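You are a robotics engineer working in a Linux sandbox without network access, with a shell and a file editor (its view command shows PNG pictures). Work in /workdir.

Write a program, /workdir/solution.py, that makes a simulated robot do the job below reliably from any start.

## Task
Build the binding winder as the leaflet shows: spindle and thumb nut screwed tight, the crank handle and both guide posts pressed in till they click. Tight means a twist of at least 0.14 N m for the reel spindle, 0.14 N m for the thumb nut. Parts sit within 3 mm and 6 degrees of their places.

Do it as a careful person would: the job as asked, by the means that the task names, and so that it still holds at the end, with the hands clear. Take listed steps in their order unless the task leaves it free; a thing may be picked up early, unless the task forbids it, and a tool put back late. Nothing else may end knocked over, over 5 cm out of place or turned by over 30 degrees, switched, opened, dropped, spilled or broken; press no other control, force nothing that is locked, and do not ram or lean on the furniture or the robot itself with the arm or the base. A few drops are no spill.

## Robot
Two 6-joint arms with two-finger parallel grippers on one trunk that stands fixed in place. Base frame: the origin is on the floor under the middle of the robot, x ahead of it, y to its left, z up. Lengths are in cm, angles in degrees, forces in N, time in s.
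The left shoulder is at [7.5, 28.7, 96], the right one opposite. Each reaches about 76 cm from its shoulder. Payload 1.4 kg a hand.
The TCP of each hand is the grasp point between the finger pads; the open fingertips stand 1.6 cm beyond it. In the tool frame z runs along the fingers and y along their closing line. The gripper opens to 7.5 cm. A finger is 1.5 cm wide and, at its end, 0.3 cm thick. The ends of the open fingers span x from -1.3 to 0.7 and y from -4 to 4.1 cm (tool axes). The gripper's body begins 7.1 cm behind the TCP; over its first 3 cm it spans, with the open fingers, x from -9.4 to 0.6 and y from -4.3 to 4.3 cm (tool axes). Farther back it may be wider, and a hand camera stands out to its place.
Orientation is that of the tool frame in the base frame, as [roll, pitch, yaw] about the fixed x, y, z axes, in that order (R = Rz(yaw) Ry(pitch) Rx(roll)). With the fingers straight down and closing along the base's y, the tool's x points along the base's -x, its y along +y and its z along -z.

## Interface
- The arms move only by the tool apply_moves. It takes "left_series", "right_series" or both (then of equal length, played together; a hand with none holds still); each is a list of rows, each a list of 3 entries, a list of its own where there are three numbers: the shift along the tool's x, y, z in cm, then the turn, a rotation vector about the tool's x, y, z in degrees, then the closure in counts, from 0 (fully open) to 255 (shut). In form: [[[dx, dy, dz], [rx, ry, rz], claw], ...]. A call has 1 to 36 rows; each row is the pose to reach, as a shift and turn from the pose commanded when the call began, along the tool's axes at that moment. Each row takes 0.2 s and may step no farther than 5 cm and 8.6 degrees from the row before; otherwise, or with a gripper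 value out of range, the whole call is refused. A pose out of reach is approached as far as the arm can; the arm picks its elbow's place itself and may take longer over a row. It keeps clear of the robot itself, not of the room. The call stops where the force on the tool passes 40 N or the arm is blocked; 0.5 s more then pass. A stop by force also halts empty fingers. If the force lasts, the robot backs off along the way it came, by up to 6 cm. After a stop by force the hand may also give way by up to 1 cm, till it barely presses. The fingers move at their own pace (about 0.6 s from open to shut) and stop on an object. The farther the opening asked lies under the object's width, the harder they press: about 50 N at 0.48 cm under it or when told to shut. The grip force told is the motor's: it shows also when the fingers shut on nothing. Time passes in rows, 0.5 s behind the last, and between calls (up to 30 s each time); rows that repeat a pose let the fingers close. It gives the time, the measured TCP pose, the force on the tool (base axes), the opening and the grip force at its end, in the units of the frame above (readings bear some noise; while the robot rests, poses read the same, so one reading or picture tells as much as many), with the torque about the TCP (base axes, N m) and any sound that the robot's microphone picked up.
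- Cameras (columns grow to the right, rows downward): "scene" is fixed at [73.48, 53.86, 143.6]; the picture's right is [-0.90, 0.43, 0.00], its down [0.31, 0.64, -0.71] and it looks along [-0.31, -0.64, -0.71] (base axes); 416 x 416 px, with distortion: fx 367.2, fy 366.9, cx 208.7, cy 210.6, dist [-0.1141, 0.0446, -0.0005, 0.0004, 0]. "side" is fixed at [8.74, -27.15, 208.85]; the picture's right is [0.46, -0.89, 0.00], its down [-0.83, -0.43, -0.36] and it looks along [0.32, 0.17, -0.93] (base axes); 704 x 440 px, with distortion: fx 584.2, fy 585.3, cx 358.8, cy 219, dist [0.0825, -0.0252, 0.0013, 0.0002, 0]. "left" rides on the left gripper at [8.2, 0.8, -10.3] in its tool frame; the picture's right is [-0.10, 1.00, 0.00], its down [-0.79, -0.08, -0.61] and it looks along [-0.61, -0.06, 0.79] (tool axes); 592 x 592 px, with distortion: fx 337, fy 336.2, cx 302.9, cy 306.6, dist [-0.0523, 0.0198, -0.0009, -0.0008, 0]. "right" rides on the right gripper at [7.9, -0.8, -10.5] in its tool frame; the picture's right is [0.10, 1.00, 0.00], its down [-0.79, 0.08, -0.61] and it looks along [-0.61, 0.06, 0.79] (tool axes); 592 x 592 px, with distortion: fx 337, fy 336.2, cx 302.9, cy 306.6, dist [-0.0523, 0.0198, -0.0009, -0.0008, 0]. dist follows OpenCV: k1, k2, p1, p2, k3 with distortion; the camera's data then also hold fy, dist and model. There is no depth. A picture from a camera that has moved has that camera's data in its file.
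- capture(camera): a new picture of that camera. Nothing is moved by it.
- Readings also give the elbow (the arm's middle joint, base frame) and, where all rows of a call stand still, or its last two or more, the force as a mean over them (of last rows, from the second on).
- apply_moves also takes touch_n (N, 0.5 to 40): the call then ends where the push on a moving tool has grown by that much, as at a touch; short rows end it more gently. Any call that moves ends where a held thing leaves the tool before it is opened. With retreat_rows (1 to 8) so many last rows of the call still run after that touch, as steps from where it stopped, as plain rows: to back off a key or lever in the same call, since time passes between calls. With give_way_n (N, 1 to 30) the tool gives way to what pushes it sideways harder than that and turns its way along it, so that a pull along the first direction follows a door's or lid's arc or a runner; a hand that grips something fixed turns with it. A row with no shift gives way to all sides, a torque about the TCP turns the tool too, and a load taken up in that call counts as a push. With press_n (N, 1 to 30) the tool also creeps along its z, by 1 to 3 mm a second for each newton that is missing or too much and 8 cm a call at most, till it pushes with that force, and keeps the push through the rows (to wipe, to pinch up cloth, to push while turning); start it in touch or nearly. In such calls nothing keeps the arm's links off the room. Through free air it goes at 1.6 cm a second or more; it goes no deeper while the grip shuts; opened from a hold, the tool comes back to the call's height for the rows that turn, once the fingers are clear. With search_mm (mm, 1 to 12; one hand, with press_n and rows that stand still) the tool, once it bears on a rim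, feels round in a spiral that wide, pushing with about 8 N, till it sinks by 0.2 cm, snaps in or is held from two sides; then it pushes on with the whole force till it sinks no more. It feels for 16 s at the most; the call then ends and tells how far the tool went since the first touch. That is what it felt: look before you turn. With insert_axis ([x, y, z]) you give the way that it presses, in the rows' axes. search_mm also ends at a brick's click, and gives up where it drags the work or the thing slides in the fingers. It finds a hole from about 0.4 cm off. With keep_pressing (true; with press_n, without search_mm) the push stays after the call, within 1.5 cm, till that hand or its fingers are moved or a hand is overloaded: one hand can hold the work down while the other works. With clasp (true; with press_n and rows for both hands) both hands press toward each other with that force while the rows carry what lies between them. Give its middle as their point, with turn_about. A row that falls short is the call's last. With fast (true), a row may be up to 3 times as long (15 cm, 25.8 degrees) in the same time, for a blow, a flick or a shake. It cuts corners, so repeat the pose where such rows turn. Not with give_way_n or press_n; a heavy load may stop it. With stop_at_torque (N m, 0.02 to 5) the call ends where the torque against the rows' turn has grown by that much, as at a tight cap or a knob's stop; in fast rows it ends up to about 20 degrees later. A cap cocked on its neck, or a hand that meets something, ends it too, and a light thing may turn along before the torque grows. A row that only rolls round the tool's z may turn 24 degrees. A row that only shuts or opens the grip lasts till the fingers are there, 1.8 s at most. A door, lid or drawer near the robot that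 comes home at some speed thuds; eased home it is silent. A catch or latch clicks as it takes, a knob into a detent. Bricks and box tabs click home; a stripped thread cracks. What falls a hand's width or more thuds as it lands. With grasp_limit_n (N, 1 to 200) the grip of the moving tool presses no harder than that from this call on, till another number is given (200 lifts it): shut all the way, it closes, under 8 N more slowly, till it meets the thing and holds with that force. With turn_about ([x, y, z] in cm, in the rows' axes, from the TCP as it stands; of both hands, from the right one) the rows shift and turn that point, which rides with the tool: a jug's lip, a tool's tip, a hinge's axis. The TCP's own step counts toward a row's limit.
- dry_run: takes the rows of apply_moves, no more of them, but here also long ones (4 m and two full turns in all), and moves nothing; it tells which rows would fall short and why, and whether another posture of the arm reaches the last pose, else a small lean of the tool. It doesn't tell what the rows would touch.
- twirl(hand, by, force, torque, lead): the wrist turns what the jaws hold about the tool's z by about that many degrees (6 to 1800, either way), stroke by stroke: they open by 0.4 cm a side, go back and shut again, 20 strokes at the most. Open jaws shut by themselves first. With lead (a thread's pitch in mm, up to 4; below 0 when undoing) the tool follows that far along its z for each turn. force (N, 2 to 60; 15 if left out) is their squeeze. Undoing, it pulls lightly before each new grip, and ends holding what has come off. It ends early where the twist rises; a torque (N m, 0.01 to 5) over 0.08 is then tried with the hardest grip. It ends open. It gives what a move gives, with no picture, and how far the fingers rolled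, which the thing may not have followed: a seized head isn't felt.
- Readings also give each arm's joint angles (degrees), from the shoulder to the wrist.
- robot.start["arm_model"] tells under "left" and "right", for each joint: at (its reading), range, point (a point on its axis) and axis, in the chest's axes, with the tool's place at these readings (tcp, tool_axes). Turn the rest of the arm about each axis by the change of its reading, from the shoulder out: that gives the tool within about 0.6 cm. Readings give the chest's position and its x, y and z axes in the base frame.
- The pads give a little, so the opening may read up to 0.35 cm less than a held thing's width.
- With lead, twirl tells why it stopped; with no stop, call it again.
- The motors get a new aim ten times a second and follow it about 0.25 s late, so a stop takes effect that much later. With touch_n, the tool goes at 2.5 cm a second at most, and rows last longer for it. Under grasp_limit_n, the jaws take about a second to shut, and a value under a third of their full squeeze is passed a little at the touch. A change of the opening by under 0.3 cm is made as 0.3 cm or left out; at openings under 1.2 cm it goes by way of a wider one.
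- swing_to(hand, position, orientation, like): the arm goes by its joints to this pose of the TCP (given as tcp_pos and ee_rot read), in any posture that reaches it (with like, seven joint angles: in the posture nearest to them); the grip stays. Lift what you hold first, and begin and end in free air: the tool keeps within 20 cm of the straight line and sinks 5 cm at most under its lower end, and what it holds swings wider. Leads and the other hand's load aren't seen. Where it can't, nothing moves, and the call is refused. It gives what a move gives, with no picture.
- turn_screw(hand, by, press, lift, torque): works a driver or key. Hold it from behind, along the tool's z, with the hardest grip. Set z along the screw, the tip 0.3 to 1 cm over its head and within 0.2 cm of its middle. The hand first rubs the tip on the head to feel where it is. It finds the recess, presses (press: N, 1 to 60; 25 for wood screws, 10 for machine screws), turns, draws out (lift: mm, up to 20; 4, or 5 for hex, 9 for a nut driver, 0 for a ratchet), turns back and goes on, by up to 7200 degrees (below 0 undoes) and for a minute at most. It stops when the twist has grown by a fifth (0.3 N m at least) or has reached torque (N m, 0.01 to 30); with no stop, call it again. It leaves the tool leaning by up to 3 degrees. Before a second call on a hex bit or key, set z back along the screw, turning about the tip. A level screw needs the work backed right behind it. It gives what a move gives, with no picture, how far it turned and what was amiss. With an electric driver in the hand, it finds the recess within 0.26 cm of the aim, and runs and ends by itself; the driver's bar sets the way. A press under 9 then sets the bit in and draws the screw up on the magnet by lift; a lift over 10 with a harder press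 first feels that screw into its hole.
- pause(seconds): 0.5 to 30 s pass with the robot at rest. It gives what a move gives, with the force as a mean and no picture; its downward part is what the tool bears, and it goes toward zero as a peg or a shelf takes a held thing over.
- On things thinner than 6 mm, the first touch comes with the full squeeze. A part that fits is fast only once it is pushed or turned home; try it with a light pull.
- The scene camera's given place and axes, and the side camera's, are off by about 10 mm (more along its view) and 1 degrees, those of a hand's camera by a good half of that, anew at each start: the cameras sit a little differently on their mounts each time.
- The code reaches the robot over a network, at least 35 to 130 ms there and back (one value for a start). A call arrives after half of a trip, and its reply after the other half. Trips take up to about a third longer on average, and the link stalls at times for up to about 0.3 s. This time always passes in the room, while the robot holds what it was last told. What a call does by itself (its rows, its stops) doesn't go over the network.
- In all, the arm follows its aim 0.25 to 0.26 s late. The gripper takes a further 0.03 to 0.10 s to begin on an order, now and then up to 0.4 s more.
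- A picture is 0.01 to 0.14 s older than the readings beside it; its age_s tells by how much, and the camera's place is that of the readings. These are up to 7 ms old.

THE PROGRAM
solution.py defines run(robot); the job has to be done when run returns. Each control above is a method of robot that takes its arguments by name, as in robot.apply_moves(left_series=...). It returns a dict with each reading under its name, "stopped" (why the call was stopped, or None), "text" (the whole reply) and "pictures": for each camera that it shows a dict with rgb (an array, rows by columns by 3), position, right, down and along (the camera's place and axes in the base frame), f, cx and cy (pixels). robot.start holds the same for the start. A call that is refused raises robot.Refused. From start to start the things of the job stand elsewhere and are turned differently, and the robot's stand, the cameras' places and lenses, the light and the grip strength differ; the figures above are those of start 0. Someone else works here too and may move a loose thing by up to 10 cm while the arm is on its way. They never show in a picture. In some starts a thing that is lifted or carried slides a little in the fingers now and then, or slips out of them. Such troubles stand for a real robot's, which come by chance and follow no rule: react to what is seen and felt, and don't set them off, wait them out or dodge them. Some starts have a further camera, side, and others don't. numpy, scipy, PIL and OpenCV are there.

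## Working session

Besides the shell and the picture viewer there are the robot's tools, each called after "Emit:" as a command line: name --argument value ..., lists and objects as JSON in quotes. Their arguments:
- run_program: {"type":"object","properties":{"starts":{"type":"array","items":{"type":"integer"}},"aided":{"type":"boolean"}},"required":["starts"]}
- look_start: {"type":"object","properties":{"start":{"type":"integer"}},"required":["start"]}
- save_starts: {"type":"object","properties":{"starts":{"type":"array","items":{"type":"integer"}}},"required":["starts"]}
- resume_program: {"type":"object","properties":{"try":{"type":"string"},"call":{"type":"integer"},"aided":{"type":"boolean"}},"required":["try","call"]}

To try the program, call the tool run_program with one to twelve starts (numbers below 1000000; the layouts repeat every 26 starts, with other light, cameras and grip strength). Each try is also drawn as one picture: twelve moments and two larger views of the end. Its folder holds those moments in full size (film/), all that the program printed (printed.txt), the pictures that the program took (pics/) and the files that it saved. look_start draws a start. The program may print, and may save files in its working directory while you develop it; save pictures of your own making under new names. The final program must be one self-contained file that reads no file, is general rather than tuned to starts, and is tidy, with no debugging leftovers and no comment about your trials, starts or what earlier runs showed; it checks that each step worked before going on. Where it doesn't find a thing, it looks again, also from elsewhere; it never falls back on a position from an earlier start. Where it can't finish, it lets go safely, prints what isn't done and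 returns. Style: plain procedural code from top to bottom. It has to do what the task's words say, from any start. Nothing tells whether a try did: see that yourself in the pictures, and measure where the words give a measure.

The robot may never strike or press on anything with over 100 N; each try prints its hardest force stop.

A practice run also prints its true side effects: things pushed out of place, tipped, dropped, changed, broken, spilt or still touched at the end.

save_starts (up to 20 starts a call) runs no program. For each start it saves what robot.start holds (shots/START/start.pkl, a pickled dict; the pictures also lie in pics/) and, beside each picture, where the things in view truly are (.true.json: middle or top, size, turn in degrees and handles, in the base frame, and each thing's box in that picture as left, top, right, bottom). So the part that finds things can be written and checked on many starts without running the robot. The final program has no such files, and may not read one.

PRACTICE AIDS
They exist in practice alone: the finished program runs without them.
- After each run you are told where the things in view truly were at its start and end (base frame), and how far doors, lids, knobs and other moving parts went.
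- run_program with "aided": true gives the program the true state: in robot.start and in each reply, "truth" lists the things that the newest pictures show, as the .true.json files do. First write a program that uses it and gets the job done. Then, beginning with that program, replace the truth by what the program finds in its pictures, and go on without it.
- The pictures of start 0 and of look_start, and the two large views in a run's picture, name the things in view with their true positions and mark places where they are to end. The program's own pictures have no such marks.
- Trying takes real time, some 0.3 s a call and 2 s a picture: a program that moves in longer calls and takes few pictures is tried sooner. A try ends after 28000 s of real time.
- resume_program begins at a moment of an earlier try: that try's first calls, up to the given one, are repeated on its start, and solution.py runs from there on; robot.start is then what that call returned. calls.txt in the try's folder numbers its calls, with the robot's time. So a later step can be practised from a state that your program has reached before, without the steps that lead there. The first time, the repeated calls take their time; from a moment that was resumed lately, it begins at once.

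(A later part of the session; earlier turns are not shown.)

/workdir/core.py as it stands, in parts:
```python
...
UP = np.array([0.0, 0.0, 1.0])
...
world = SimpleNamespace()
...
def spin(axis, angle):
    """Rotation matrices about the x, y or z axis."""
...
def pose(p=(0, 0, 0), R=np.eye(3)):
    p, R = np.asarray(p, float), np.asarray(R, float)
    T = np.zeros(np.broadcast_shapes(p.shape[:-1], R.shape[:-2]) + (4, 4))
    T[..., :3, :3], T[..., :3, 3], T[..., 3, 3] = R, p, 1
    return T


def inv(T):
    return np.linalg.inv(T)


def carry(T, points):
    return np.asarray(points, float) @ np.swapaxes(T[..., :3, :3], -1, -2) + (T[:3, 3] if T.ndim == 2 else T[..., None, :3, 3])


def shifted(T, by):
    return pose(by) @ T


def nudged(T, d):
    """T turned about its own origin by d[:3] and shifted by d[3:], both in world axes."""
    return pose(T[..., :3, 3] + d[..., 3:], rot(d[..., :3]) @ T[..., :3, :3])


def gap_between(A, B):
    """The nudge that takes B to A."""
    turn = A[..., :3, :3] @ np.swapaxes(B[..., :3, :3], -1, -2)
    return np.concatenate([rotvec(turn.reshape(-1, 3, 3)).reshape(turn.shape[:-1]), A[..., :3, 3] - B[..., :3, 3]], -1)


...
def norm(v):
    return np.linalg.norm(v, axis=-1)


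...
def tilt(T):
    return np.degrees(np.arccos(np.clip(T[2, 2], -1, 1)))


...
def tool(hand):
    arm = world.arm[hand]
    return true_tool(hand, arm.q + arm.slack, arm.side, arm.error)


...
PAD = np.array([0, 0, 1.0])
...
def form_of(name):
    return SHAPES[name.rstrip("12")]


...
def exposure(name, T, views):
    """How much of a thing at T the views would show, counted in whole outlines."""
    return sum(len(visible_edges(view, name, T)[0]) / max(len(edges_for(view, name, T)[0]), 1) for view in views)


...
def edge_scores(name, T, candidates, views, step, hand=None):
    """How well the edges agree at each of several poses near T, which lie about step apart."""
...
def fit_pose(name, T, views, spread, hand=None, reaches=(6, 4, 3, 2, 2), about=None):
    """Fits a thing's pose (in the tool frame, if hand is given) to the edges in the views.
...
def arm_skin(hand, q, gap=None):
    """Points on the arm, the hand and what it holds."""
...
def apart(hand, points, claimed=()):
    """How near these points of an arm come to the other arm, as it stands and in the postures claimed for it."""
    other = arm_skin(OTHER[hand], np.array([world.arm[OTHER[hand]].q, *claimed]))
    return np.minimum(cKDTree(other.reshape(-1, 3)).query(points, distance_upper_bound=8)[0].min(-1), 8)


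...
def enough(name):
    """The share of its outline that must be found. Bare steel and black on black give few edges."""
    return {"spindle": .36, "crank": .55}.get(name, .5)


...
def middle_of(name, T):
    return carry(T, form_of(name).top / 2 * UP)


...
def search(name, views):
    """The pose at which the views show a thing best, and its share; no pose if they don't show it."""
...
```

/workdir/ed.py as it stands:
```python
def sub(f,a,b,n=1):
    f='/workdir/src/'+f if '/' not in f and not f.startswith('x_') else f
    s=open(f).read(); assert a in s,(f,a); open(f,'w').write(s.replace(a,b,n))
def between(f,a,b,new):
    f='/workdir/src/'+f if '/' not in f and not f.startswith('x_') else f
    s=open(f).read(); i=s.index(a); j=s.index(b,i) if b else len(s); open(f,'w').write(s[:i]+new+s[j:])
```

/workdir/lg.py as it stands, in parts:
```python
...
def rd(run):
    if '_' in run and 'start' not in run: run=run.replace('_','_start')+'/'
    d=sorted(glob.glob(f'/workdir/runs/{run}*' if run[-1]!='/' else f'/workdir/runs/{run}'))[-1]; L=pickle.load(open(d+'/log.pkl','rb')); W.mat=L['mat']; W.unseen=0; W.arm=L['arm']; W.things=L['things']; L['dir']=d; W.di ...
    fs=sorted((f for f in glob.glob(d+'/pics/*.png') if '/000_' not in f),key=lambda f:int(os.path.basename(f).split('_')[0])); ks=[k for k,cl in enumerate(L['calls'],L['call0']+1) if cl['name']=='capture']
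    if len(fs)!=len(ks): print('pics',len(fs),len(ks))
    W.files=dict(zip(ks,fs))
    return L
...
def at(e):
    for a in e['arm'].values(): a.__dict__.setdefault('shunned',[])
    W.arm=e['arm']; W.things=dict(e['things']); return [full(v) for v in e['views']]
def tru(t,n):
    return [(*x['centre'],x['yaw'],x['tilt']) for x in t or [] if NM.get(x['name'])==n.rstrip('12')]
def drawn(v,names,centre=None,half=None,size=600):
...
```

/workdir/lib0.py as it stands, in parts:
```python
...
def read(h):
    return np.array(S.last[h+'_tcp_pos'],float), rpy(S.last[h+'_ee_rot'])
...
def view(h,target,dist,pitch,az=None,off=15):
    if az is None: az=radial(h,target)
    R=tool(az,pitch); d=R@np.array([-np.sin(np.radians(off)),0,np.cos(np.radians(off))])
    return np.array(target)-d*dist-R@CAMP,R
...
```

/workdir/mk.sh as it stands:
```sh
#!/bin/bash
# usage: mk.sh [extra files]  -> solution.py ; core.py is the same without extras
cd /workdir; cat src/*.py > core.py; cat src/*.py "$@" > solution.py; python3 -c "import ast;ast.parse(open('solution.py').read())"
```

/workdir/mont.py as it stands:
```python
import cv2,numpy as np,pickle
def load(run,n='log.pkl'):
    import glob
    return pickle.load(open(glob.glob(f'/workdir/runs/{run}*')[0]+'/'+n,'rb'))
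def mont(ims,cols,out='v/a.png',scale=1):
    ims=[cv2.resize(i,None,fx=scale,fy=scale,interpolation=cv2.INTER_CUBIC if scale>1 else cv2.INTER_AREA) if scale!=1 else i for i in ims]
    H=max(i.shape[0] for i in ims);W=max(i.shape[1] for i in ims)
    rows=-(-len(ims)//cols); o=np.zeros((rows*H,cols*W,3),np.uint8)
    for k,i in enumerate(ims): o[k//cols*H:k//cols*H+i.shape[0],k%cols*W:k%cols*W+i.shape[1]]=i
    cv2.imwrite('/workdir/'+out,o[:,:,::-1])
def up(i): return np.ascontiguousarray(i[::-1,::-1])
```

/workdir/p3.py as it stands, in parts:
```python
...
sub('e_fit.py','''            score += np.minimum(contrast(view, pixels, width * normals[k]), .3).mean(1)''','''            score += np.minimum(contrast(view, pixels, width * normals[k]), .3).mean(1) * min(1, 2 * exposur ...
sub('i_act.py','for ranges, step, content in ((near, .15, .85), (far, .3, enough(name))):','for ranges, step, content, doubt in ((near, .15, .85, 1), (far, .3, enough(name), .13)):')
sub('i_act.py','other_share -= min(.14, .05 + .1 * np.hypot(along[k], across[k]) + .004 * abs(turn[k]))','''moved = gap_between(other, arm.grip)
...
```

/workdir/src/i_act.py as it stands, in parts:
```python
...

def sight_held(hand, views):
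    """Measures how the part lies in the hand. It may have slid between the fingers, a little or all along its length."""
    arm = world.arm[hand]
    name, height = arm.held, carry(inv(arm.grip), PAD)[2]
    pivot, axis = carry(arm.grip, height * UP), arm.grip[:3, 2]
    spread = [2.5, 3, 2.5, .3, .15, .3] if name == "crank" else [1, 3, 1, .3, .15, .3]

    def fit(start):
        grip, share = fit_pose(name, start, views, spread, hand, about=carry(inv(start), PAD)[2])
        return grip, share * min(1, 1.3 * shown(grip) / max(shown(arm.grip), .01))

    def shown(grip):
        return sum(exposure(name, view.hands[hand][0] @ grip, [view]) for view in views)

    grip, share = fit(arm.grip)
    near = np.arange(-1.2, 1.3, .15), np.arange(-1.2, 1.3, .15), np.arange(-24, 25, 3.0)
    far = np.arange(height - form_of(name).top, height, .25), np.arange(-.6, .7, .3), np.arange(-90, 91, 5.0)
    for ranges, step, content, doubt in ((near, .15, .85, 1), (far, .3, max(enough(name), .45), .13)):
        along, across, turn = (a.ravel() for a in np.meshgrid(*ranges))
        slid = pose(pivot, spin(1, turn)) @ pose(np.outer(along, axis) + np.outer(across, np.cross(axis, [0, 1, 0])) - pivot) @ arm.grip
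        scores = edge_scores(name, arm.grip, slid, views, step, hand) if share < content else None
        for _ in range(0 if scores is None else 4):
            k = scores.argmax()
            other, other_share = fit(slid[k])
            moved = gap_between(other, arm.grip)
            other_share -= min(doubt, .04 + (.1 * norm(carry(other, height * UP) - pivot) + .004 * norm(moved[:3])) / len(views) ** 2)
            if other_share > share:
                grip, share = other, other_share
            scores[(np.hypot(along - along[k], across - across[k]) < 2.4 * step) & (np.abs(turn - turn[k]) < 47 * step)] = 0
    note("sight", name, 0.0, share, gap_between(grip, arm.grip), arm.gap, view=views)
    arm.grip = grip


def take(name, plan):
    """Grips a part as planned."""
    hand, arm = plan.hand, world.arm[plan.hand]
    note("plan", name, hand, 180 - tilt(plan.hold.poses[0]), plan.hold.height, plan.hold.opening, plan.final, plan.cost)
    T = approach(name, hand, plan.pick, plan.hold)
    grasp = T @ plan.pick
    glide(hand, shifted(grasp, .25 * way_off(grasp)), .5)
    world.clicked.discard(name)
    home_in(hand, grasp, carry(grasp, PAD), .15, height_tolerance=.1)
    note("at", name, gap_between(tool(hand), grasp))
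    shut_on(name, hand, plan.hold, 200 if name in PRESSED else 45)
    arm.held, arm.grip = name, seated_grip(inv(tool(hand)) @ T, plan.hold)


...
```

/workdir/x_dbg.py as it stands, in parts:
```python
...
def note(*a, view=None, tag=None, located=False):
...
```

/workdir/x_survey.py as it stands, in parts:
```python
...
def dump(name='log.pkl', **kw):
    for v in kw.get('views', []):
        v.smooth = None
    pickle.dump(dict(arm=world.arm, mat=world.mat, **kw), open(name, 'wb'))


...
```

View /workdir/v/a.png

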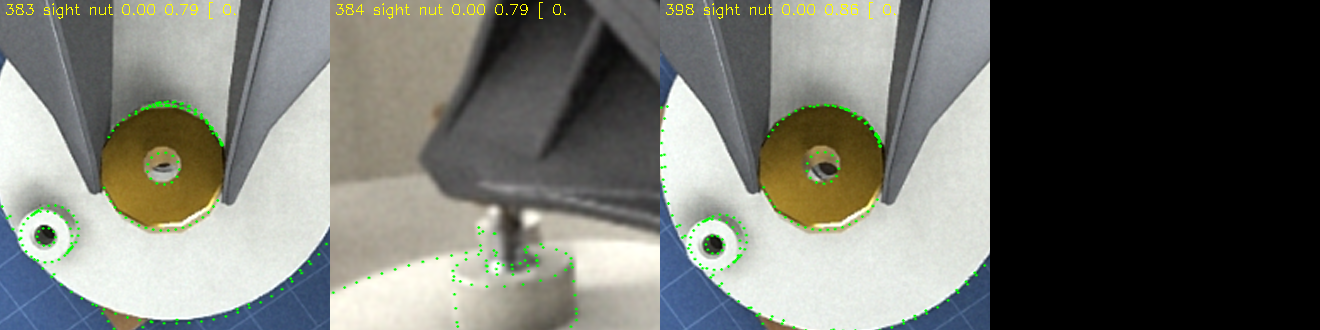

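```bash
cd /workdir && python3 lg.py 047_124 t 340 358 guess | cut -c1-170; cat > t51.py <<'E'
import lg,numpy as np,core as c,glob,pickle,re
for d in sorted(glob.glob('runs/03[5-9]_*')+glob.glob('runs/04[0-7]_*')):
    try: L=pickle.load(open(d+'/log.pkl','rb'))
    except Exception: continue
    out=[]
    for e in L['log']:
        if e['text'].startswith('STOP') and 'other arm' in e['text']:
            c.world.arm=e['arm']; h=e['text'].split()[1]
            a=c.apart(h,c.arm_skin(h,e['arm'][h].q))
            out.append('%d%s:%s:%.1f'%(e['call'],h[0],e['arm'][h].held,a))
    if out: print(d[5:],len(out),out[:6])
E
python3 t51.py; sed -n '/^def hand_bodies/,/^def outline/p;/^def hand_skin/,/^$/p' src/c_shapes.py | head -60
```

```text
340 confirm nut .77 [-. -. . .02 -.01 -.] T(44.1 -22.5 75.0 122 0)
340 plan nut right 22.50 1.07 4.55 True 1.56
343 approach nut .84 True [-. -.01 -. -.05 -. -.] T(44.1 -22.5 75.0 122 0)
346 at nut [-.03 -.23 -.08 .08 -. .]
349 sight nut .00 .79 [-.05 -.66 -.02 .01 .02 .] 2.87 T(44.0 -22.4 77.7 122 1)
352 sight nut .00 .67 [-.03 -6.53 -.01 -.03 .03 -.21] 2.87 T(51.4 -7.4 92.0 -49 1)
357 sight nut .00 .79 [.02 -14.26 .02 -.26 -.07 -.15] 2.86 T(51.5 -7.4 90.9 -49 7)
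357 base .98 [-. . .04 -.02 .01 .] [True, True]
358 STOP right ['row 2 (row 2: the arm would meet the other arm; short by .2 cm and 3.0 degrees)'] 2.86
037_start76 2 ['516l:None:5.0', '519r:crank:5.7']
047_start121 1 ['490l:None:6.1']
047_start124 17 ['358r:nut:5.9', '360r:nut:5.9', '362r:nut:5.9', '364r:nut:5.9', '366r:nut:5.9', '368r:nut:5.9']
def hand_bodies(T, gap, camera=True):
    fingers = [(T @ pose((0, s * gap / 2, 0)), body) for s in (1, -1) for body in FINGERS[s]]
    return fingers + [(T, body) for body in PALM[:4 if camera else 2]]


def hand_skin(gap):
def hand_skin(gap):
    finger = FINGER_SKIN + [0, gap / 2, 0]
    finger = FINGER_SKIN + [0, gap / 2, 0]
    return np.vstack([finger, finger * [1, -1, 1], PALM_SKIN])
    return np.vstack([finger, finger * [1, -1, 1], PALM_SKIN])



def blocked(points, eye, bodies, margin):
    """Which points lie behind one of the convex bodies, grown by margin, as seen from eye."""
    hidden = np.zeros(len(points), bool)
    way = unit(points - eye)
    for T, body in bodies:
        middle = carry(T, body.middle) - eye
        k = np.nonzero(~hidden & (middle @ middle - np.maximum(way @ middle, 0) ** 2 < (body.radius + .5) ** 2))[0]
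        if len(k):
            normals = body.planes[:, :3] @ T[:3, :3].T
            near = (points[k] - T[:3, 3]) @ normals.T + body.planes[:, 3] - margin
            rate = (eye - points[k]) @ normals.T
            t = -near / np.where(np.abs(rate) < 1e-9, 1e-9, rate)
            hidden[k] = np.where(rate < 0, t, 0).max(1).clip(0) < np.where(rate >= 0, t, 1).min(1).clip(max=1)
    return hidden


def outline(form, eye, spacing):
```

```bash
cd /workdir && cat > t52.py <<'E'
import lg,numpy as np,core as c,cv2,sys
from mont import mont
L=lg.rd('047_124')
es=[e for e in L['log'] if e['text'].startswith('sight') and 349<=e['call']<=357]
g0=es[0]['arm']['right'].grip
ims=[]
for e in es:
    vs=lg.at(e)
    for v in vs:
        for g in (g0,None):
            if g is None:
                i=L['log'].index(e); g=L['log'][i+1]['arm']['right'].grip
            old=c.world.arm['right'].grip; c.world.arm['right'].grip=g
            ims.append(lg.drawn(v,['nut'],c.middle_of('nut',v.hands['right'][0]@g),2.6,330)); c.world.arm['right'].grip=old
mont(ims,4)
E
python3 t52.py; grep -n '"nut"' src/c_shapes.py
```

```text
62:    "nut": shape([(1, 1, 0, .5), (1.45, 1.45, .5, 1.45)], [(.37, 1.45), (.37, 0)]),
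```

View /workdir/v/a.png

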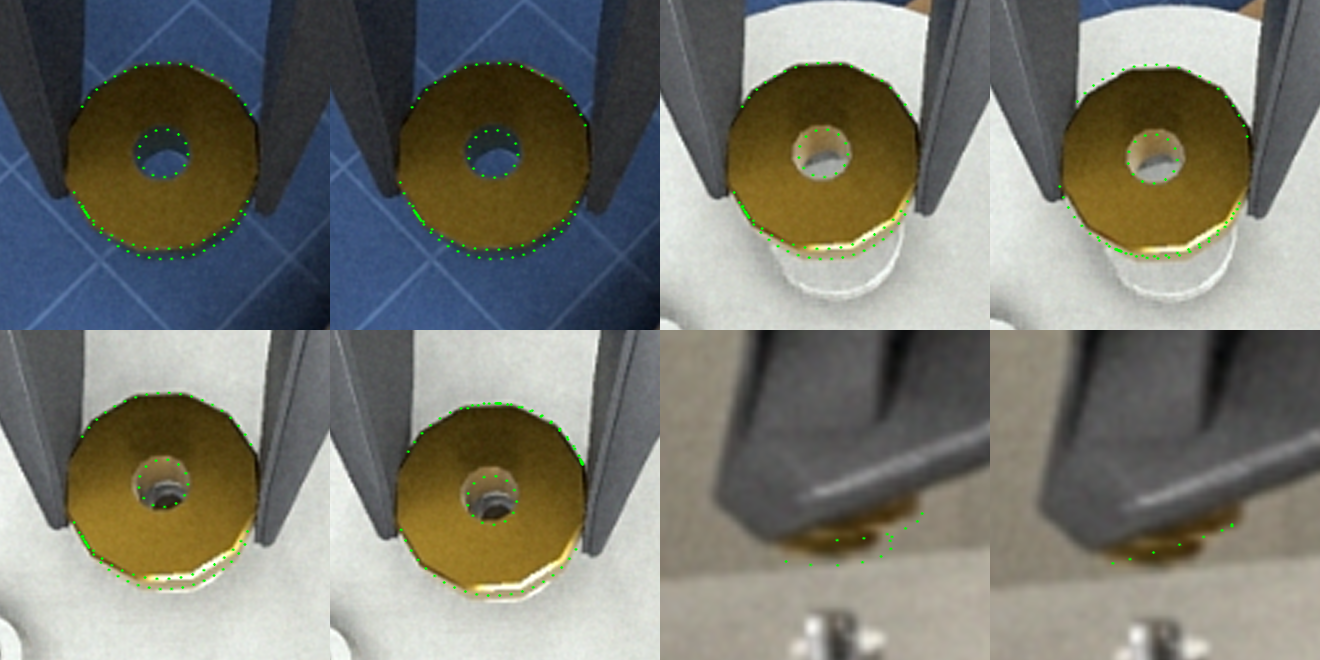

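```bash
cd /workdir && cat > t53.py <<'E'
import lg,numpy as np,core as c,glob,pickle,re
tot={}
for d in sorted(glob.glob('runs/03[1-9]_*')+glob.glob('runs/04[0-7]_*')):
    try: L=pickle.load(open(d+'/log.pkl','rb'))
    except Exception: continue
    for i,e in enumerate(L['log'][:-1]):
        if e['text'].startswith('sight'):
            n=e['text'].split()[1]; h=[h for h,a in e['arm'].items() if a.held==n][0]
            g=np.array(re.search(r'\[(.*)\]',e['text']).group(1).split(),float)
            tot[n]=tot.get(n,0)+1
            if n in c.FLAT and (c.norm(g[:3])>4 or c.norm(g[3:])>.35):
                c.world.arm=e['arm']; G=e['arm'][h].grip; T=e['views'][0].hands[h][0]
                t=lg.tru(e['truth'],n)
                print(d[5:],e['call'],n,len(e['views']),e['text'].split()[3],'rot %.1f sh %.2f'%(g[1],c.norm(g[3:])),'tilt old %.0f new %.0f'%(c.tilt(T@G),c.tilt(T@c.nudged(G,g))),'true',t and t[0][4],'pitch %.0f'%(180-c.tilt(T)))
print(tot)
E
python3 t53.py
```

```text
031_start26 349 nut 1 0.76 rot -11.0 sh 0.30 tilt old 1 new 11 true 1 pitch 20
031_start26 355 nut 2 0.71 rot 2.2 sh 0.44 tilt old 0 new 2 true 11 pitch 30
031_start28 249 spacer 2 0.67 rot -0.0 sh 0.60 tilt old 1 new 1 true 4 pitch 57
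031_start33 202 spacer 2 0.66 rot -4.3 sh 0.18 tilt old 1 new 5 true 4 pitch 57
031_start35 379 nut 1 0.65 rot 5.4 sh 0.15 tilt old 1 new 6 true 1 pitch 54
031_start35 385 nut 2 0.74 rot -5.8 sh 0.15 tilt old 1 new 6 true 5 pitch 60
031_start36 384 nut 2 0.68 rot -0.3 sh 0.39 tilt old 0 new 1 true 1 pitch 42
031_start37 219 spacer 1 0.74 rot 4.3 sh 0.50 tilt old 1 new 4 true 0 pitch 53
031_start37 223 spacer 2 0.77 rot 0.2 sh 0.65 tilt old 0 new 1 true 4 pitch 56
031_start38 189 spacer 1 0.79 rot 2.4 sh 0.44 tilt old 1 new 2 true 1 pitch 53
031_start38 195 spacer 2 0.88 rot 0.1 sh 0.61 tilt old 0 new 0 true 2 pitch 55
035_start45 187 spacer 2 0.75 rot -5.0 sh 0.18 tilt old 0 new 5 true 4 pitch 57
035_start46 367 nut 1 0.80 rot -5.3 sh 0.12 tilt old 1 new 6 true 0 pitch 22
035_start46 370 nut 1 0.74 rot 5.6 sh 0.14 tilt old 1 new 5 true 5 pitch 27
035_start47 362 nut 2 0.65 rot 0.5 sh 0.41 tilt old 0 new 0 true 0 pitch 32
035_start48 205 spacer 2 0.70 rot 0.0 sh 0.48 tilt old 1 new 1 true 2 pitch 55
035_start49 359 nut 2 0.61 rot -8.0 sh 0.27 tilt old 1 new 9 true 0 pitch 38
035_start49 362 nut 2 0.67 rot -4.6 sh 0.09 tilt old 1 new 5 true 0 pitch 30
035_start50 203 spacer 1 0.82 rot 4.1 sh 0.29 tilt old 1 new 4 true 0 pitch 53
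035_start50 209 spacer 2 0.72 rot -3.7 sh 0.39 tilt old 1 new 5 true 5 pitch 58
035_start51 225 spacer 1 0.76 rot 4.1 sh 0.27 tilt old 0 new 4 true 0 pitch 52
035_start55 224 teal 1 0.66 rot 1.4 sh 0.52 tilt old 1 new 1 true 1 pitch 48
035_start55 282 cream 1 0.14 rot 11.7 sh 0.68 tilt old 1 new 11 true 0 pitch 48
035_start55 353 nut 2 0.71 rot -6.0 sh 0.20 tilt old 1 new 7 true 0 pitch 43
035_start55 368 nut 2 0.73 rot 6.4 sh 0.24 tilt old 1 new 6 true 6 pitch 37
037_start52 220 spacer 2 0.66 rot -4.2 sh 0.20 tilt old 1 new 5 true 4 pitch 56
037_start52 356 nut 1 0.78 rot -7.5 sh 0.27 tilt old 0 new 8 true 0 pitch 20
037_start52 362 nut 2 0.63 rot -11.7 sh 0.35 tilt old 1 new 12 true 8 pitch 29
037_start52 372 nut 2 0.55 rot 21.8 sh 0.56 tilt old 2 new 24 true 23 pitch 43
037_start52 375 nut 2 0.55 rot -15.3 sh 0.38 tilt old 1 new 15 true 1 pitch 20
037_start53 408 nut 2 0.74 rot -6.6 sh 0.18 tilt old 1 new 7 true 0 pitch 43
037_start60 286 teal 1 0.69 rot 0.8 sh 0.57 tilt old 1 new 0 true 0 pitch 48
037_start61 245 spacer 2 0.64 rot 0.4 sh 0.72 tilt old 1 new 2 true 1 pitch 51
037_start61 351 cream 2 0.61 rot 5.2 sh 0.22 tilt old 5 new 10 true 8 pitch 53
037_start61 370 cream 2 0.66 rot 6.4 sh 0.30 tilt old 4 new 10 true 10 pitch 59
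040_start65 244 spacer 2 0.84 rot 4.2 sh 0.09 tilt old 1 new 5 true 4 pitch 24
040_start71 337 nut 1 0.81 rot -3.4 sh 0.43 tilt old 0 new 3 true 0 pitch 17
040_start71 349 nut 2 0.70 rot 0.4 sh 0.56 tilt old 0 new 0 true 0 pitch 17
040_start72 213 spacer 1 0.85 rot 4.0 sh 0.40 tilt old 0 new 4 true 0 pitch 52
040_start72 220 spacer 2 0.78 rot -5.1 sh 0.44 tilt old 1 new 6 true 5 pitch 58
040_start73 221 spacer 2 0.69 rot -4.6 sh 0.17 tilt old 0 new 5 true 3 pitch 56
040_start74 238 teal 1 0.63 rot 1.1 sh 0.82 tilt old 1 new 2 true 2 pitch 51
040_start74 242 teal 2 0.82 rot 0.1 sh 0.45 tilt old 0 new 0 true 0 pitch 51
040_start74 345 nut 2 0.68 rot 0.0 sh 0.62 tilt old 0 new 0 true 3 pitch 54
040_start74 356 nut 2 0.62 rot 0.0 sh 0.47 tilt old 1 new 1 true 4 pitch 54
041_start68 465 nut 2 0.73 rot 0.3 sh 0.58 tilt old 0 new 0 true 0 pitch 37
044_start78 225 spacer 2 0.86 rot -0.0 sh 0.42 tilt old 1 new 1 true 3 pitch 56
044_start78 351 nut 1 0.79 rot -7.6 sh 0.17 tilt old 0 new 7 true 0 pitch 20
044_start80 337 nut 1 0.79 rot 4.2 sh 0.23 tilt old 1 new 5 true 1 pitch 51
044_start81 204 spacer 2 0.85 rot 0.1 sh 0.44 tilt old 0 new 0 true 3 pitch 56
044_start81 359 nut 2 0.62 rot -7.4 sh 0.22 tilt old 1 new 7 true 0 pitch 39
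044_start82 187 spacer 2 0.83 rot -4.7 sh 0.22 tilt old 0 new 5 true 4 pitch 57
044_start84 397 nut 2 0.61 rot -0.7 sh 0.74 tilt old 0 new 1 true 0 pitch 33
044_start87 237 spacer 1 0.86 rot 3.0 sh 0.36 tilt old 0 new 3 true 0 pitch 55
047_start113 255 spacer 1 0.83 rot 2.1 sh 0.72 tilt old 1 new 1 true 0 pitch 55
047_start113 261 spacer 2 0.72 rot -0.0 sh 0.92 tilt old 0 new 0 true 2 pitch 57
047_start122 343 nut 1 0.83 rot 5.0 sh 0.14 tilt old 0 new 5 true 0 pitch 50
047_start122 358 nut 2 0.67 rot -0.3 sh 0.37 tilt old 1 new 1 true 6 pitch 56
047_start123 342 nut 1 0.82 rot -3.6 sh 0.52 tilt old 0 new 4 true 0 pitch 17
047_start123 349 nut 2 0.88 rot 0.5 sh 0.45 tilt old 0 new 1 true 1 pitch 16
047_start124 352 nut 1 0.67 rot -6.5 sh 0.21 tilt old 1 new 7 true 1 pitch 23
047_start124 357 nut 2 0.79 rot -14.3 sh 0.31 tilt old 0 new 15 true 7 pitch 29
047_start125 218 spacer 2 0.88 rot -4.2 sh 0.25 tilt old 0 new 4 true 3 pitch 56
047_start126 343 nut 1 0.83 rot -0.1 sh 0.56 tilt old 2 new 2 true 6 pitch 56
047_start126 348 nut 2 0.72 rot -4.9 sh 0.31 tilt old 0 new 5 true 4 pitch 54
{'spindle': 337, 'spacer': 219, 'teal': 215, 'roll': 213, 'cream': 218, 'nut': 342, 'crank': 418, 'post1': 222, 'post2': 222}
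```

```bash
cd /workdir && cat > t54.py <<'E'
import lg,numpy as np,core as c,glob,pickle,re
cases=[]
for d in sorted(glob.glob('runs/03[1-9]_*')+glob.glob('runs/04[0-7]_*')):
    try: L=pickle.load(open(d+'/log.pkl','rb'))
    except Exception: continue
    G0=None; off={}
    for i,e in enumerate(L['log'][:-1]):
        w=e['text'].split()
        if w[0]=='at': G0=None; k=0; contact=False; t=lg.tru(e['truth'],w[1]); off=None
        if w[0]=='rim': contact=True
        if w[0]=='sight' and w[1] in c.FLAT:
            n=w[1]; h=[h for h,a in e['arm'].items() if a.held==n][0]
            if G0 is None: G0=e['arm'][h].grip
            g=np.array(re.search(r'\[(.*)\]',e['text']).group(1).split(),float)
            G=c.nudged(e['arm'][h].grip,g); T=e['views'][0].hands[h][0]
            t=lg.tru(e['truth'],n)
            if not t: continue
            tb=[x['centre'] for cl in L['calls'][:60] for x in cl['reply'].get('truth',[]) if 'mat' in x['name']]
            if not tb: continue
            o=np.r_[L['mat']-np.array(tb[0][:2]),0]
            zc={'nut':.725,'spacer':.45,'teal':.8,'cream':1.2}[n]
            p0=c.carry(T@G0,zc*c.UP)-o-t[0][:3]; p1=c.carry(T@G,zc*c.UP)-o-t[0][:3]
            cases.append((d[5:],e['call'],n,len(e['views']),contact,c.tilt(T@G0),c.tilt(T@G),t[0][4],p0,p1))
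for n in c.FLAT:
    cs=[x for x in cases if x[2]==n and not x[4]]
    e0=np.array([abs(x[5]-x[7]) for x in cs]); e1=np.array([abs(x[6]-x[7]) for x in cs])
    P0=np.array([x[8] for x in cs]); P1=np.array([x[9] for x in cs]); m=np.median(P0,0)
    print(n,len(cs),'tilt err blind',np.percentile(e0,[50,90,99,100]),'sighted',np.percentile(e1,[50,90,99,100]),'median off',m)
    for nv in (1,2):
        k=np.array([x[3]==nv for x in cs])
        print('   views',nv,'xy blind',np.percentile(c.norm((P0-m)[k,:2]),[50,90,99,100]),'sighted',np.percentile(c.norm((P1-m)[k,:2]),[50,90,99,100]),'z',np.percentile(abs(P0-m)[k,2],[50,90,99,100]),np.percentile(abs(P1-m)[k,2],[50,90,99,100]))
    for x in cs:
        if abs(x[5]-x[7])>3 or c.norm(x[8]-m)>.4: print('     ',*x[:4],'%.0f %.0f %d'%x[5:8],x[8]-m,x[9]-m)
E
python3 t54.py
```

```text
spacer 219 tilt err blind [0.31 0.63 0.74 0.95] sighted [1.29 3.34 3.99 4.36] median off [0.03 0.   0.04]
   views 1 xy blind [0.06 0.13 0.36 0.64] sighted [0.13 0.31 0.7  0.81] z [0.05 0.1  0.16 0.18] [0.1  0.19 0.25 0.27]
   views 2 xy blind [0.1  0.17 0.22 0.23] sighted [0.13 0.22 0.39 0.48] z [0.16 0.24 0.3  0.31] [0.13 0.23 0.26 0.28]
      031_start35 242 spacer 1 1 0 1 [ 0.23 -0.36 -0.09] [ 0.39 -0.36 -0.14]
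      037_start61 241 spacer 1 2 3 3 [ 0.6  -0.21  0.07] [ 0.63 -0.21  0.06]
teal 215 tilt err blind [0.37 0.76 1.15 2.23] sighted [0.33 0.72 0.97 1.52] median off [ 0.04 -0.01  0.08]
   views 1 xy blind [0.06 0.11 0.17 0.21] sighted [0.06 0.1  0.31 0.41] z [0.05 0.12 0.4  0.73] [0.04 0.1  0.13 0.14]
   views 2 xy blind [0.08 0.14 0.18 0.18] sighted [0.08 0.15 0.22 0.23] z [0.13 0.3  0.56 0.66] [0.11 0.21 0.43 0.45]
      031_start35 281 teal 2 0 1 0 [-0.1  -0.12  0.42] [-0.08 -0.04  0.45]
      035_start55 229 teal 2 2 0 0 [0.05 0.06 0.4 ] [ 0.02  0.06 -0.06]
      037_start60 286 teal 1 1 0 0 [-0.08 -0.01  0.43] [-0.36  0.19  0.  ]
      037_start60 290 teal 2 1 0 0 [-0.12 -0.12  0.52] [-0.14 -0.04  0.06]
      040_start74 238 teal 1 1 2 2 [ 0.02 -0.04  0.73] [ 0.28 -0.3  -0.04]
      040_start74 242 teal 2 2 0 0 [ 0.01 -0.09  0.66] [-0.03 -0.01 -0.06]
      044_start85 239 teal 2 0 0 0 [ 0.05 -0.06  0.49] [ 0.05 -0.05  0.18]
cream 216 tilt err blind [0.32 0.7  1.17 1.65] sighted [ 0.39  0.78  1.03 11.15] median off [ 0.02 -0.01  0.02]
   views 1 xy blind [0.06 0.12 0.22 0.29] sighted [0.05 0.1  0.2  0.28] z [0.04 0.09 1.47 2.8 ] [0.03 0.07 1.65 3.15]
   views 2 xy blind [0.09 0.15 0.23 0.24] sighted [0.08 0.16 0.19 0.2 ] z [0.12 0.24 0.33 0.42] [0.12 0.23 0.35 0.46]
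      031_start35 340 cream 2 0 1 1 [-0.    0.06  0.42] [0.04 0.04 0.46]
      035_start55 282 cream 1 1 11 0 [0.12 0.12 2.51] [0.21 0.19 3.15]
      044_start85 294 cream 1 1 2 0 [-0.12 -0.17  2.8 ] [-0.1  -0.17  2.83]
nut 294 tilt err blind [0.28 0.7  1.34 2.71] sighted [ 0.7   3.54  9.01 21.74] median off [ 0.03 -0.01 -0.01]
   views 1 xy blind [0.06 0.11 0.18 0.2 ] sighted [0.1  0.19 0.37 0.43] z [0.04 0.1  0.18 0.19] [0.03 0.09 0.28 0.3 ]
   views 2 xy blind [0.08 0.15 0.21 0.23] sighted [0.11 0.27 0.65 0.75] z [0.1  0.23 0.32 0.33] [0.09 0.25 0.36 0.43]
```

```bash
cd /workdir && cat >> t54.py <<'E'
print('contact')
for x in cases:
    if x[4] and (abs(x[5]-x[7])>2 or abs(x[6]-x[7])>4 or c.norm(x[8])>.4): print('     ',*x[:4],'%.0f %.0f %d'%x[5:8],x[8],x[9])
print(sum(x[4] for x in cases))
E
python3 t54.py | sed -n '/^contact/,$p'
```

```text
contact
      031_start26 369 nut 2 8 1 8 [ 0.06 -0.   -0.2 ] [ 0.06 -0.1   0.11]
      031_start26 372 nut 2 9 0 8 [ 0.04 -0.   -0.2 ] [ 0.05 -0.11  0.1 ]
      031_start26 375 nut 2 9 0 8 [ 0.05  0.01 -0.21] [ 0.06 -0.08  0.1 ]
      031_start26 379 nut 2 9 1 8 [ 0.04  0.02 -0.17] [ 0.04 -0.1   0.06]
      031_start26 384 nut 2 10 1 9 [ 0.09  0.05 -0.15] [ 0.1  -0.07  0.08]
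      031_start26 387 nut 2 9 1 7 [ 0.09 -0.11 -0.19] [ 0.1  -0.21  0.06]
      031_start26 390 nut 2 9 1 8 [ 0.05 -0.03 -0.21] [ 0.06 -0.13  0.1 ]
      031_start26 393 nut 2 9 0 8 [ 0.04 -0.02 -0.2 ] [ 0.03 -0.13  0.09]
      031_start26 397 nut 2 9 1 8 [ 0.03  0.03 -0.17] [ 0.03 -0.1   0.02]
      031_start26 405 nut 2 10 1 8 [ 0.08  0.05 -0.16] [ 0.06 -0.08  0.11]
      031_start26 408 nut 2 10 1 8 [-0.01  0.07 -0.17] [-0.01 -0.05  0.09]
      031_start26 411 nut 2 9 0 7 [ 0.05 -0.06 -0.22] [ 0.05 -0.17  0.03]
      031_start38 346 nut 2 3 0 0 [ 0.03 -0.06 -0.02] [-0.08 -0.08  0.04]
      035_start48 349 nut 2 3 1 0 [-0.12 -0.04  0.05] [0.02 0.15 0.06]
      035_start49 362 nut 2 8 5 0 [-0.05  0.02 -0.04] [0.01 0.05 0.1 ]
      037_start52 375 nut 2 1 15 1 [ 0.16  0.3  -0.06] [0.12 0.22 0.4 ]
      037_start52 378 nut 2 15 1 15 [-0.01  0.11 -0.09] [-0.03 -0.11  0.27]
      037_start52 381 nut 2 14 1 15 [-0.01  0.12 -0.11] [-0.02 -0.09  0.25]
      037_start52 385 nut 2 14 1 14 [0.05 0.02 0.03] [ 0.06 -0.19  0.2 ]
      037_start52 391 nut 2 13 2 13 [ 0.08  0.12 -0.1 ] [ 0.1  -0.06  0.17]
      037_start52 394 nut 2 12 1 12 [ 0.04 -0.02 -0.16] [ 0.06 -0.19  0.08]
      037_start52 397 nut 2 11 0 11 [ 0.01  0.09 -0.16] [ 0.04 -0.07  0.11]
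      037_start52 400 nut 2 11 0 11 [ 0.02  0.11 -0.17] [ 0.03 -0.06  0.11]
      037_start52 404 nut 2 11 0 10 [ 0.08  0.02 -0.01] [ 0.09 -0.16  0.11]
      037_start52 410 nut 2 11 0 11 [ 0.06  0.04 -0.01] [ 0.08 -0.15  0.08]
      037_start52 413 nut 2 10 0 8 [ 0.09  0.02 -0.03] [ 0.11 -0.14  0.06]
      037_start61 351 cream 2 5 10 8 [-0.27 -0.16 -2.12] [-0.29 -0.18 -2.09]
      037_start61 370 cream 2 2 10 10 [ 0.1   0.08 -0.07] [-0.06 -0.01 -0.07]
      040_start74 359 nut 2 4 1 0 [-0.02 -0.1  -0.03] [-0.03  0.05 -0.05]
      044_start81 359 nut 2 1 7 0 [ 0.01 -0.01 -0.14] [ 0.08 -0.05  0.06]
      047_start116 340 nut 2 3 0 0 [ 0.03  0.02 -0.01] [-0.02  0.17 -0.01]
      047_start122 358 nut 2 6 1 6 [ 0.04 -0.05  0.09] [ 0.07 -0.12 -0.03]
      047_start122 361 nut 2 5 1 0 [-0.01 -0.05  0.08] [ 0.01 -0.11  0.06]
      047_start124 388 nut 2 22 2 22 [-0.1   0.22 -0.16] [-0.21  0.34 -0.17]
      047_start124 392 nut 2 22 1 22 [-0.09  0.22 -0.16] [-0.18  0.34 -0.22]
      047_start124 396 nut 2 21 1 22 [-0.03  0.09 -0.18] [-0.13  0.2  -0.27]
      047_start124 398 nut 1 20 1 20 [ 0.04  0.03 -0.03] [-0.08  0.14 -0.13]
50
```

```bash
cd /workdir && cat > t55.py <<'E'
import lg,numpy as np,core as c,glob,pickle,re,sys
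from multiprocessing import Pool
from core import *
def sight(hand,views,spread,search,doubt0):
    arm = world.arm[hand]
    name, height = arm.held, carry(inv(arm.grip), PAD)[2]
    pivot, axis = carry(arm.grip, height * UP), arm.grip[:3, 2]
    def fit(start):
        grip, share = fit_pose(name, start, views, spread, hand, about=carry(inv(start), PAD)[2])
        return grip, share * min(1, 1.3 * shown(grip) / max(shown(arm.grip), .01))
    def shown(grip):
        return sum(exposure(name, view.hands[hand][0] @ grip, [view]) for view in views)
    grip, share = fit(arm.grip)
    if search and share<search:
        for a in (-.9,-.6,-.3):
            other,s=fit(shifted(arm.grip,a*axis))
            s-=doubt0+.1*norm(carry(other, height * UP) - pivot)/len(views)**2
            if s>share: grip,share=other,s
    arm.grip=grip
    return share
V={'blind':None,'r.3 s.3':([.3,.3,.3,.3,.15,.3],0,0),'r.15 s.05':([.15,.15,.15,.05,.05,.05],0,0),'r.15 s.03':([.15,.15,.15,.03,.03,.03],0,0),'r.15 s.015':([.15,.15,.15,.015,.03,.015],0,0),'r.15 s.03 search':([.15,.15,.15,.03,.03,.03],.85,.08)}
def one(d):
    try: L=lg.rd(d[5:]+'/')
    except Exception: return []
    out=[]; G=None
    for i,e in enumerate(L['log'][:-1]):
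        w=e['text'].split()
        if w[0]=='at': G=None; contact=False
        if w[0]=='rim': contact=True
        if w[0]=='sight' and w[1] in ('nut','spacer') and not contact:
            n=w[1]; h=[h for h,a in e['arm'].items() if a.held==n][0]
            old=nudged(e['arm'][h].grip,np.array(re.search(r'\[(.*)\]',e['text']).group(1).split(),float))
            if G is None: G={k:e['arm'][h].grip for k in V}
            vs=lg.at(e); sh={}
            for k,a in V.items():
                if a: world.arm[h].grip=G[k]; sh[k]=sight(h,vs,*a); G[k]=world.arm[h].grip
            nxt=next((x for x in L['log'][i:i+6] if x['text'].startswith(('home','STOP'))),None)
            t=lg.tru(e['truth'],n); ts=lg.tru(e['truth'],'spindle')
            if len(vs)==2 and nxt and t and ts:
                T=vs[0].hands[h][0]; T=tool(h); zc={'nut':.725,'spacer':.45}[n]
                sp=carry(nxt['things']['spindle'],6*UP)
                r={k:(carry(T@g,zc*UP)-sp-(np.array(t[0][:3])-ts[0][:3]),abs(tilt(T@g)-t[0][4]),sh.get(k,0)) for k,g in {**G,'old':old}.items()}
                out.append((d[5:],e['call'],n,r))
    return out
if __name__=='__main__':
    with Pool(8) as p: R=sum(p.map(one,sorted(glob.glob('runs/03[1-9]_*')+glob.glob('runs/04[0-7]_*'))),[])
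    pickle.dump(R,open('o55.pkl','wb'))
    for n in ('spacer','nut'):
        cs=[x for x in R if x[2]==n]; print(n,len(cs))
        for k in cs[0][3]:
            P=np.array([x[3][k][0] for x in cs]); t=np.array([x[3][k][1] for x in cs]); m=np.median(P,0)
            print('  %-18s'%k,m,'xy',np.percentile(norm(P[:,:2]),[50,90,97,100]),'z',np.percentile(abs(P-m)[:,2],[50,90,100]),'tilt',np.percentile(t,[50,90,100]),'share',np.percentile([x[3][k][2] for x in cs],[0,10,50]))
E
nproc; OMP_NUM_THREADS=1 OPENBLAS_NUM_THREADS=1 timeout 560 python3 t55.py
```

```text
2
pics 40 39
pics 16 15
pics 20 19
pics 30 29
pics 2 1
pics 45 44
pics 40 39
pics 34 33
spacer 72
  blind              [-0.01 -0.    0.04] xy [0.08 0.13 0.18 0.66] z [0.04 0.09 0.17] tilt [0.26 0.51 0.69] share [0. 0. 0.]
  r.3 s.3            [ 0.   -0.    0.02] xy [0.07 0.15 0.18 0.64] z [0.03 0.08 0.14] tilt [0.34 0.79 1.04] share [0.43 0.7  0.84]
  r.15 s.05          [-0.02  0.    0.02] xy [0.07 0.12 0.16 0.66] z [0.03 0.07 0.1 ] tilt [0.3  0.58 0.77] share [0.58 0.71 0.8 ]
  r.15 s.03          [-0.01  0.    0.02] xy [0.07 0.12 0.17 0.66] z [0.03 0.07 0.1 ] tilt [0.29 0.56 0.77] share [0.56 0.69 0.8 ]
  r.15 s.015         [-0.01 -0.    0.02] xy [0.08 0.13 0.18 0.66] z [0.03 0.09 0.14] tilt [0.31 0.57 0.75] share [0.44 0.65 0.79]
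  r.15 s.03 search   [-0.01  0.    0.02] xy [0.07 0.12 0.17 0.66] z [0.03 0.07 0.1 ] tilt [0.29 0.56 0.77] share [0.56 0.69 0.8 ]
  old                [0.   0.01 0.01] xy [0.09 0.19 0.29 0.39] z [0.04 0.12 0.19] tilt [0.85 2.56 3.61] share [0. 0. 0.]
nut 70
  blind              [ 0.03 -0.    0.01] xy [0.09 0.19 0.21 0.27] z [0.03 0.09 0.29] tilt [0.27 0.54 1.07] share [0. 0. 0.]
  r.3 s.3            [0.05 0.   0.04] xy [0.11 0.21 0.43 0.47] z [0.03 0.08 0.24] tilt [0.3  0.57 1.06] share [0.47 0.59 0.76]
  r.15 s.05          [ 0.04 -0.01  0.03] xy [0.09 0.18 0.21 0.21] z [0.03 0.06 0.31] tilt [0.26 0.55 1.05] share [0.45 0.61 0.74]
  r.15 s.03          [ 0.04 -0.01  0.03] xy [0.09 0.18 0.21 0.23] z [0.02 0.06 0.31] tilt [0.27 0.53 1.04] share [0.5  0.59 0.74]
  r.15 s.015         [0.04 0.   0.02] xy [0.09 0.18 0.21 0.27] z [0.03 0.09 0.3 ] tilt [0.27 0.54 1.02] share [0.32 0.48 0.69]
  r.15 s.03 search   [ 0.04 -0.    0.03] xy [0.09 0.18 0.21 0.23] z [0.02 0.06 0.3 ] tilt [0.27 0.53 1.04] share [0.5  0.59 0.74]
  old                [ 0.05 -0.    0.03] xy [0.12 0.23 0.34 0.64] z [0.03 0.1  0.28] tilt [ 0.77  2.94 21.74] share [0. 0. 0.]
```

```bash
cd /workdir && python3 - <<'E'
from ed import between
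between('i_act.py','def sight_held(hand, views):','def take(name, plan):','''def sight_held(hand, views):
    """Measures how the part lies in the hand. It may have slid between the fingers, a little or all along its length.

    The small rings lie flat on the pads and hardly show their tilt: only a clear shift in two views counts for them."""
    arm = world.arm[hand]
    name, height = arm.held, carry(inv(arm.grip), PAD)[2]
    pivot, axis, small = carry(arm.grip, height * UP), arm.grip[:3, 2], name in ("spacer", "nut")
    spread = [.15] * 3 + [.04] * 3 if small else [2.5, 3, 2.5, .3, .15, .3] if name == "crank" else [1, 3, 1, .3, .15, .3]

    def fit(start):
        grip, share = fit_pose(name, start, views, spread, hand, about=carry(inv(start), PAD)[2])
        return grip, share * min(1, 1.3 * shown(grip) / max(shown(arm.grip), .01))

    def shown(grip):
        return sum(exposure(name, view.hands[hand][0] @ grip, [view]) for view in views)

    grip, share = fit(arm.grip)
    near = np.arange(-1.2, 1.3, .15), np.arange(-1.2, 1.3, .15), [0.0] if small else np.arange(-24, 25, 3.0)
    far = np.arange(height - form_of(name).top, height, .25), np.arange(-.6, .7, .3), np.arange(-90, 91, 5.0)
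    searches = [(near, .15, .7, 1)] * (len(views) > 1) if small else [(near, .15, .85, 1), (far, .3, max(enough(name), .45), .13)]
    for ranges, step, content, doubt in searches:
        along, across, turn = (a.ravel() for a in np.meshgrid(*ranges))
        slid = pose(pivot, spin(1, turn)) @ pose(np.outer(along, axis) + np.outer(across, np.cross(axis, [0, 1, 0])) - pivot) @ arm.grip
        scores = edge_scores(name, arm.grip, slid, views, step, hand) if share < content else None
        for _ in range(0 if scores is None else 4):
            k = scores.argmax()
            other, other_share = fit(slid[k])
            moved = gap_between(other, arm.grip)
            way = .1 * norm(carry(other, height * UP) - pivot) + .004 * norm(moved[:3])
            other_share -= min(doubt, .04 + .08 * small + way / len(views) ** 2)
            if other_share > share:
                grip, share = other, other_share
            scores[(np.hypot(along - along[k], across - across[k]) < 2.4 * step) & (np.abs(turn - turn[k]) < 47 * step)] = 0
    note("sight", name, 0.0, share, gap_between(grip, arm.grip), arm.gap, view=views)
    arm.grip = grip


''')
E
./mk.sh x_dbg.py; python3 - <<'E'
s=open('/workdir/t55.py').read()
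s=s.replace("V={'blind':None,","V={'blind':None,'new':(1,),'r.15 s.04':([.15,.15,.15,.04,.04,.04],0,0)}\nV0={")
s=s.replace("sh[k]=sight(h,vs,*a)","sh[k]=(c.sight_held(h,vs) or 0) if k=='new' else sight(h,vs,*a)")
s=s.replace("Pool(8)","Pool(2)")
s+='''
        for x in cs:
            if norm(x[3]['new'][0]-x[3]['r.15 s.04'][0])>.02 or norm(x[3]['new'][0])>.3: print('    ',x[:3],x[3]['new'][0],x[3]['r.15 s.04'])
'''
open('/workdir/t56.py','w').write(s)
E
OMP_NUM_THREADS=1 OPENBLAS_NUM_THREADS=1 timeout 560 python3 t56.py | grep -v ^pics
```

```text
spacer 72
  blind              [-0.01 -0.    0.04] xy [0.08 0.13 0.18 0.66] z [0.04 0.09 0.17] tilt [0.26 0.51 0.69] share [0. 0. 0.]
  new                [-0.01  0.    0.02] xy [0.07 0.12 0.16 0.66] z [0.03 0.07 0.1 ] tilt [0.3  0.58 0.77] share [0. 0. 0.]
  r.15 s.04          [-0.01  0.    0.02] xy [0.07 0.12 0.16 0.66] z [0.03 0.07 0.1 ] tilt [0.3  0.58 0.77] share [0.58 0.7  0.8 ]
  old                [0.   0.01 0.01] xy [0.09 0.19 0.29 0.39] z [0.04 0.12 0.19] tilt [0.85 2.56 3.61] share [0. 0. 0.]
     ('037_start61', 245, 'spacer') [ 0.6  -0.26  0.11] (array([ 0.6 , -0.26,  0.11]), np.float64(0.25079757656285984), np.float64(0.5758858267716537))
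nut 70
  blind              [ 0.03 -0.    0.01] xy [0.09 0.19 0.21 0.27] z [0.03 0.09 0.29] tilt [0.27 0.54 1.07] share [0. 0. 0.]
  new                [ 0.05 -0.01  0.03] xy [0.1  0.19 0.22 0.62] z [0.02 0.06 0.16] tilt [0.26 0.55 1.04] share [0. 0. 0.]
  r.15 s.04          [ 0.04 -0.01  0.03] xy [0.09 0.18 0.21 0.22] z [0.02 0.06 0.3 ] tilt [0.26 0.55 1.04] share [0.43 0.6  0.73]
  old                [ 0.05 -0.    0.03] xy [0.12 0.23 0.34 0.64] z [0.03 0.1  0.28] tilt [ 0.77  2.94 21.74] share [0. 0. 0.]
     ('031_start28', 383, 'nut') [ 0.56  0.27 -0.04] (array([ 0.03, -0.02, -0.02]), np.float64(0.27650104492950844), np.float64(0.5964325529542921))
     ('035_start51', 375, 'nut') [ 0.11 -0.03  0.04] (array([-0.  ,  0.05,  0.08]), np.float64(0.2637863150750801), np.float64(0.6588438735177866))
     ('047_start124', 357, 'nut') [ 0.05 -0.09  0.07] (array([ 0.05, -0.09, -0.07]), np.float64(0.10325284928913891), np.float64(0.5013149243918474))
     ('047_start124', 384, 'nut') [-0.01 -0.05 -0.13] (array([ 0.  , -0.07, -0.27]), np.float64(0.9261585906044942), np.float64(0.7792207792207791))
```

```bash
cd /workdir && python3 lg.py 037_61 t 222 262 guess,base | cut -c1-150; cat > t52.py <<'E'
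import lg,numpy as np,core as c,cv2,sys
from mont import mont
ims=[]
for run,a,b,n in (('037_61',232,245,'spacer'),('031_28',370,383,'nut')):
  L=lg.rd(run)
  es=[e for e in L['log'] if e['text'].startswith('sight') and a<=e['call']<=b]
  h=[h for h,a in es[0]['arm'].items() if a.held][0]
  g0=es[0]['arm'][h].grip
  for e in es[-3:]:
    vs=lg.at(e)
    for v in vs:
        c.world.arm[h].grip=g0
        ims.append(lg.drawn(v,[n],c.middle_of(n,v.hands[h][0]@g0),3,330))
mont(ims,4)
E
python3 t52.py
```

```text
224 sight spacer .00 .66 [-.26 -3.46 .32 -.02 .05 -.02] 3.85 T(49.3 17.5 77.5 -103 1)
226 sight spacer .00 .67 [.21 1.19 -.25 .05 -.03 -.01] 3.85 T(49.4 -4.8 77.5 -123 4)
227 down spacer .30 [-.23 -.55 .15 .11 -.17 .14] T(49.3 -5.1 74.8 -123 2)
231 confirm spacer 1.00 [. -. . .08 .04 -.] T(49.3 -5.1 74.7 -123 0)
231 plan spacer left 52.50 .97 5.60 True 3.23
234 approach spacer .95 True [-.09 -.09 . .03 -.04 -.02] T(49.3 -5.1 74.7 -123 0)
236 at spacer [-.11 .03 .02 .02 -.03 .07]
239 sight spacer .00 .88 [-.12 -.03 .15 .01 .03 .03] 3.82 T(49.5 -5.2 77.5 -119 1)
241 sight spacer .00 .83 [-.01 -.34 .02 -.02 -.01 .] 3.82 T(65.8 2.7 93.7 -101 3)
245 sight spacer .00 .64 [-.02 .4 .03 .38 .04 -.61] 3.82 T(65.4 3.0 89.5 -100 1)
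245 carrier spindle .70 [. -. . .04 .05 .]
247 home spacer [.07 10.56 .82] T(65.9 2.8 89.8 -100 1)
248 rim spacer 10.05 .10 [.19 10.32 .41] [-3. .3 -.8] T(65.8 2.8 89.8 -101 1)
249 rim spacer 10.05 .20 [.58 10.3 2.07] [-2.1 1.1 -3.1] T(65.9 2.7 88.7 -101 1)
250 rim spacer 10.05 .30 [.27 9.19 .66] [.4 .8 -2.7] T(65.9 2.7 88.3 -101 1)
251 rim spacer 8.85 .10 [.09 9.3 1.1] [-6.8 3.1 -1.1] T(66.1 2.6 88.7 -101 1)
252 rim spacer 8.85 .20 [.21 8.09 .04] [2.2 .1 -1.8] T(66.1 2.7 87.5 -101 0)
```

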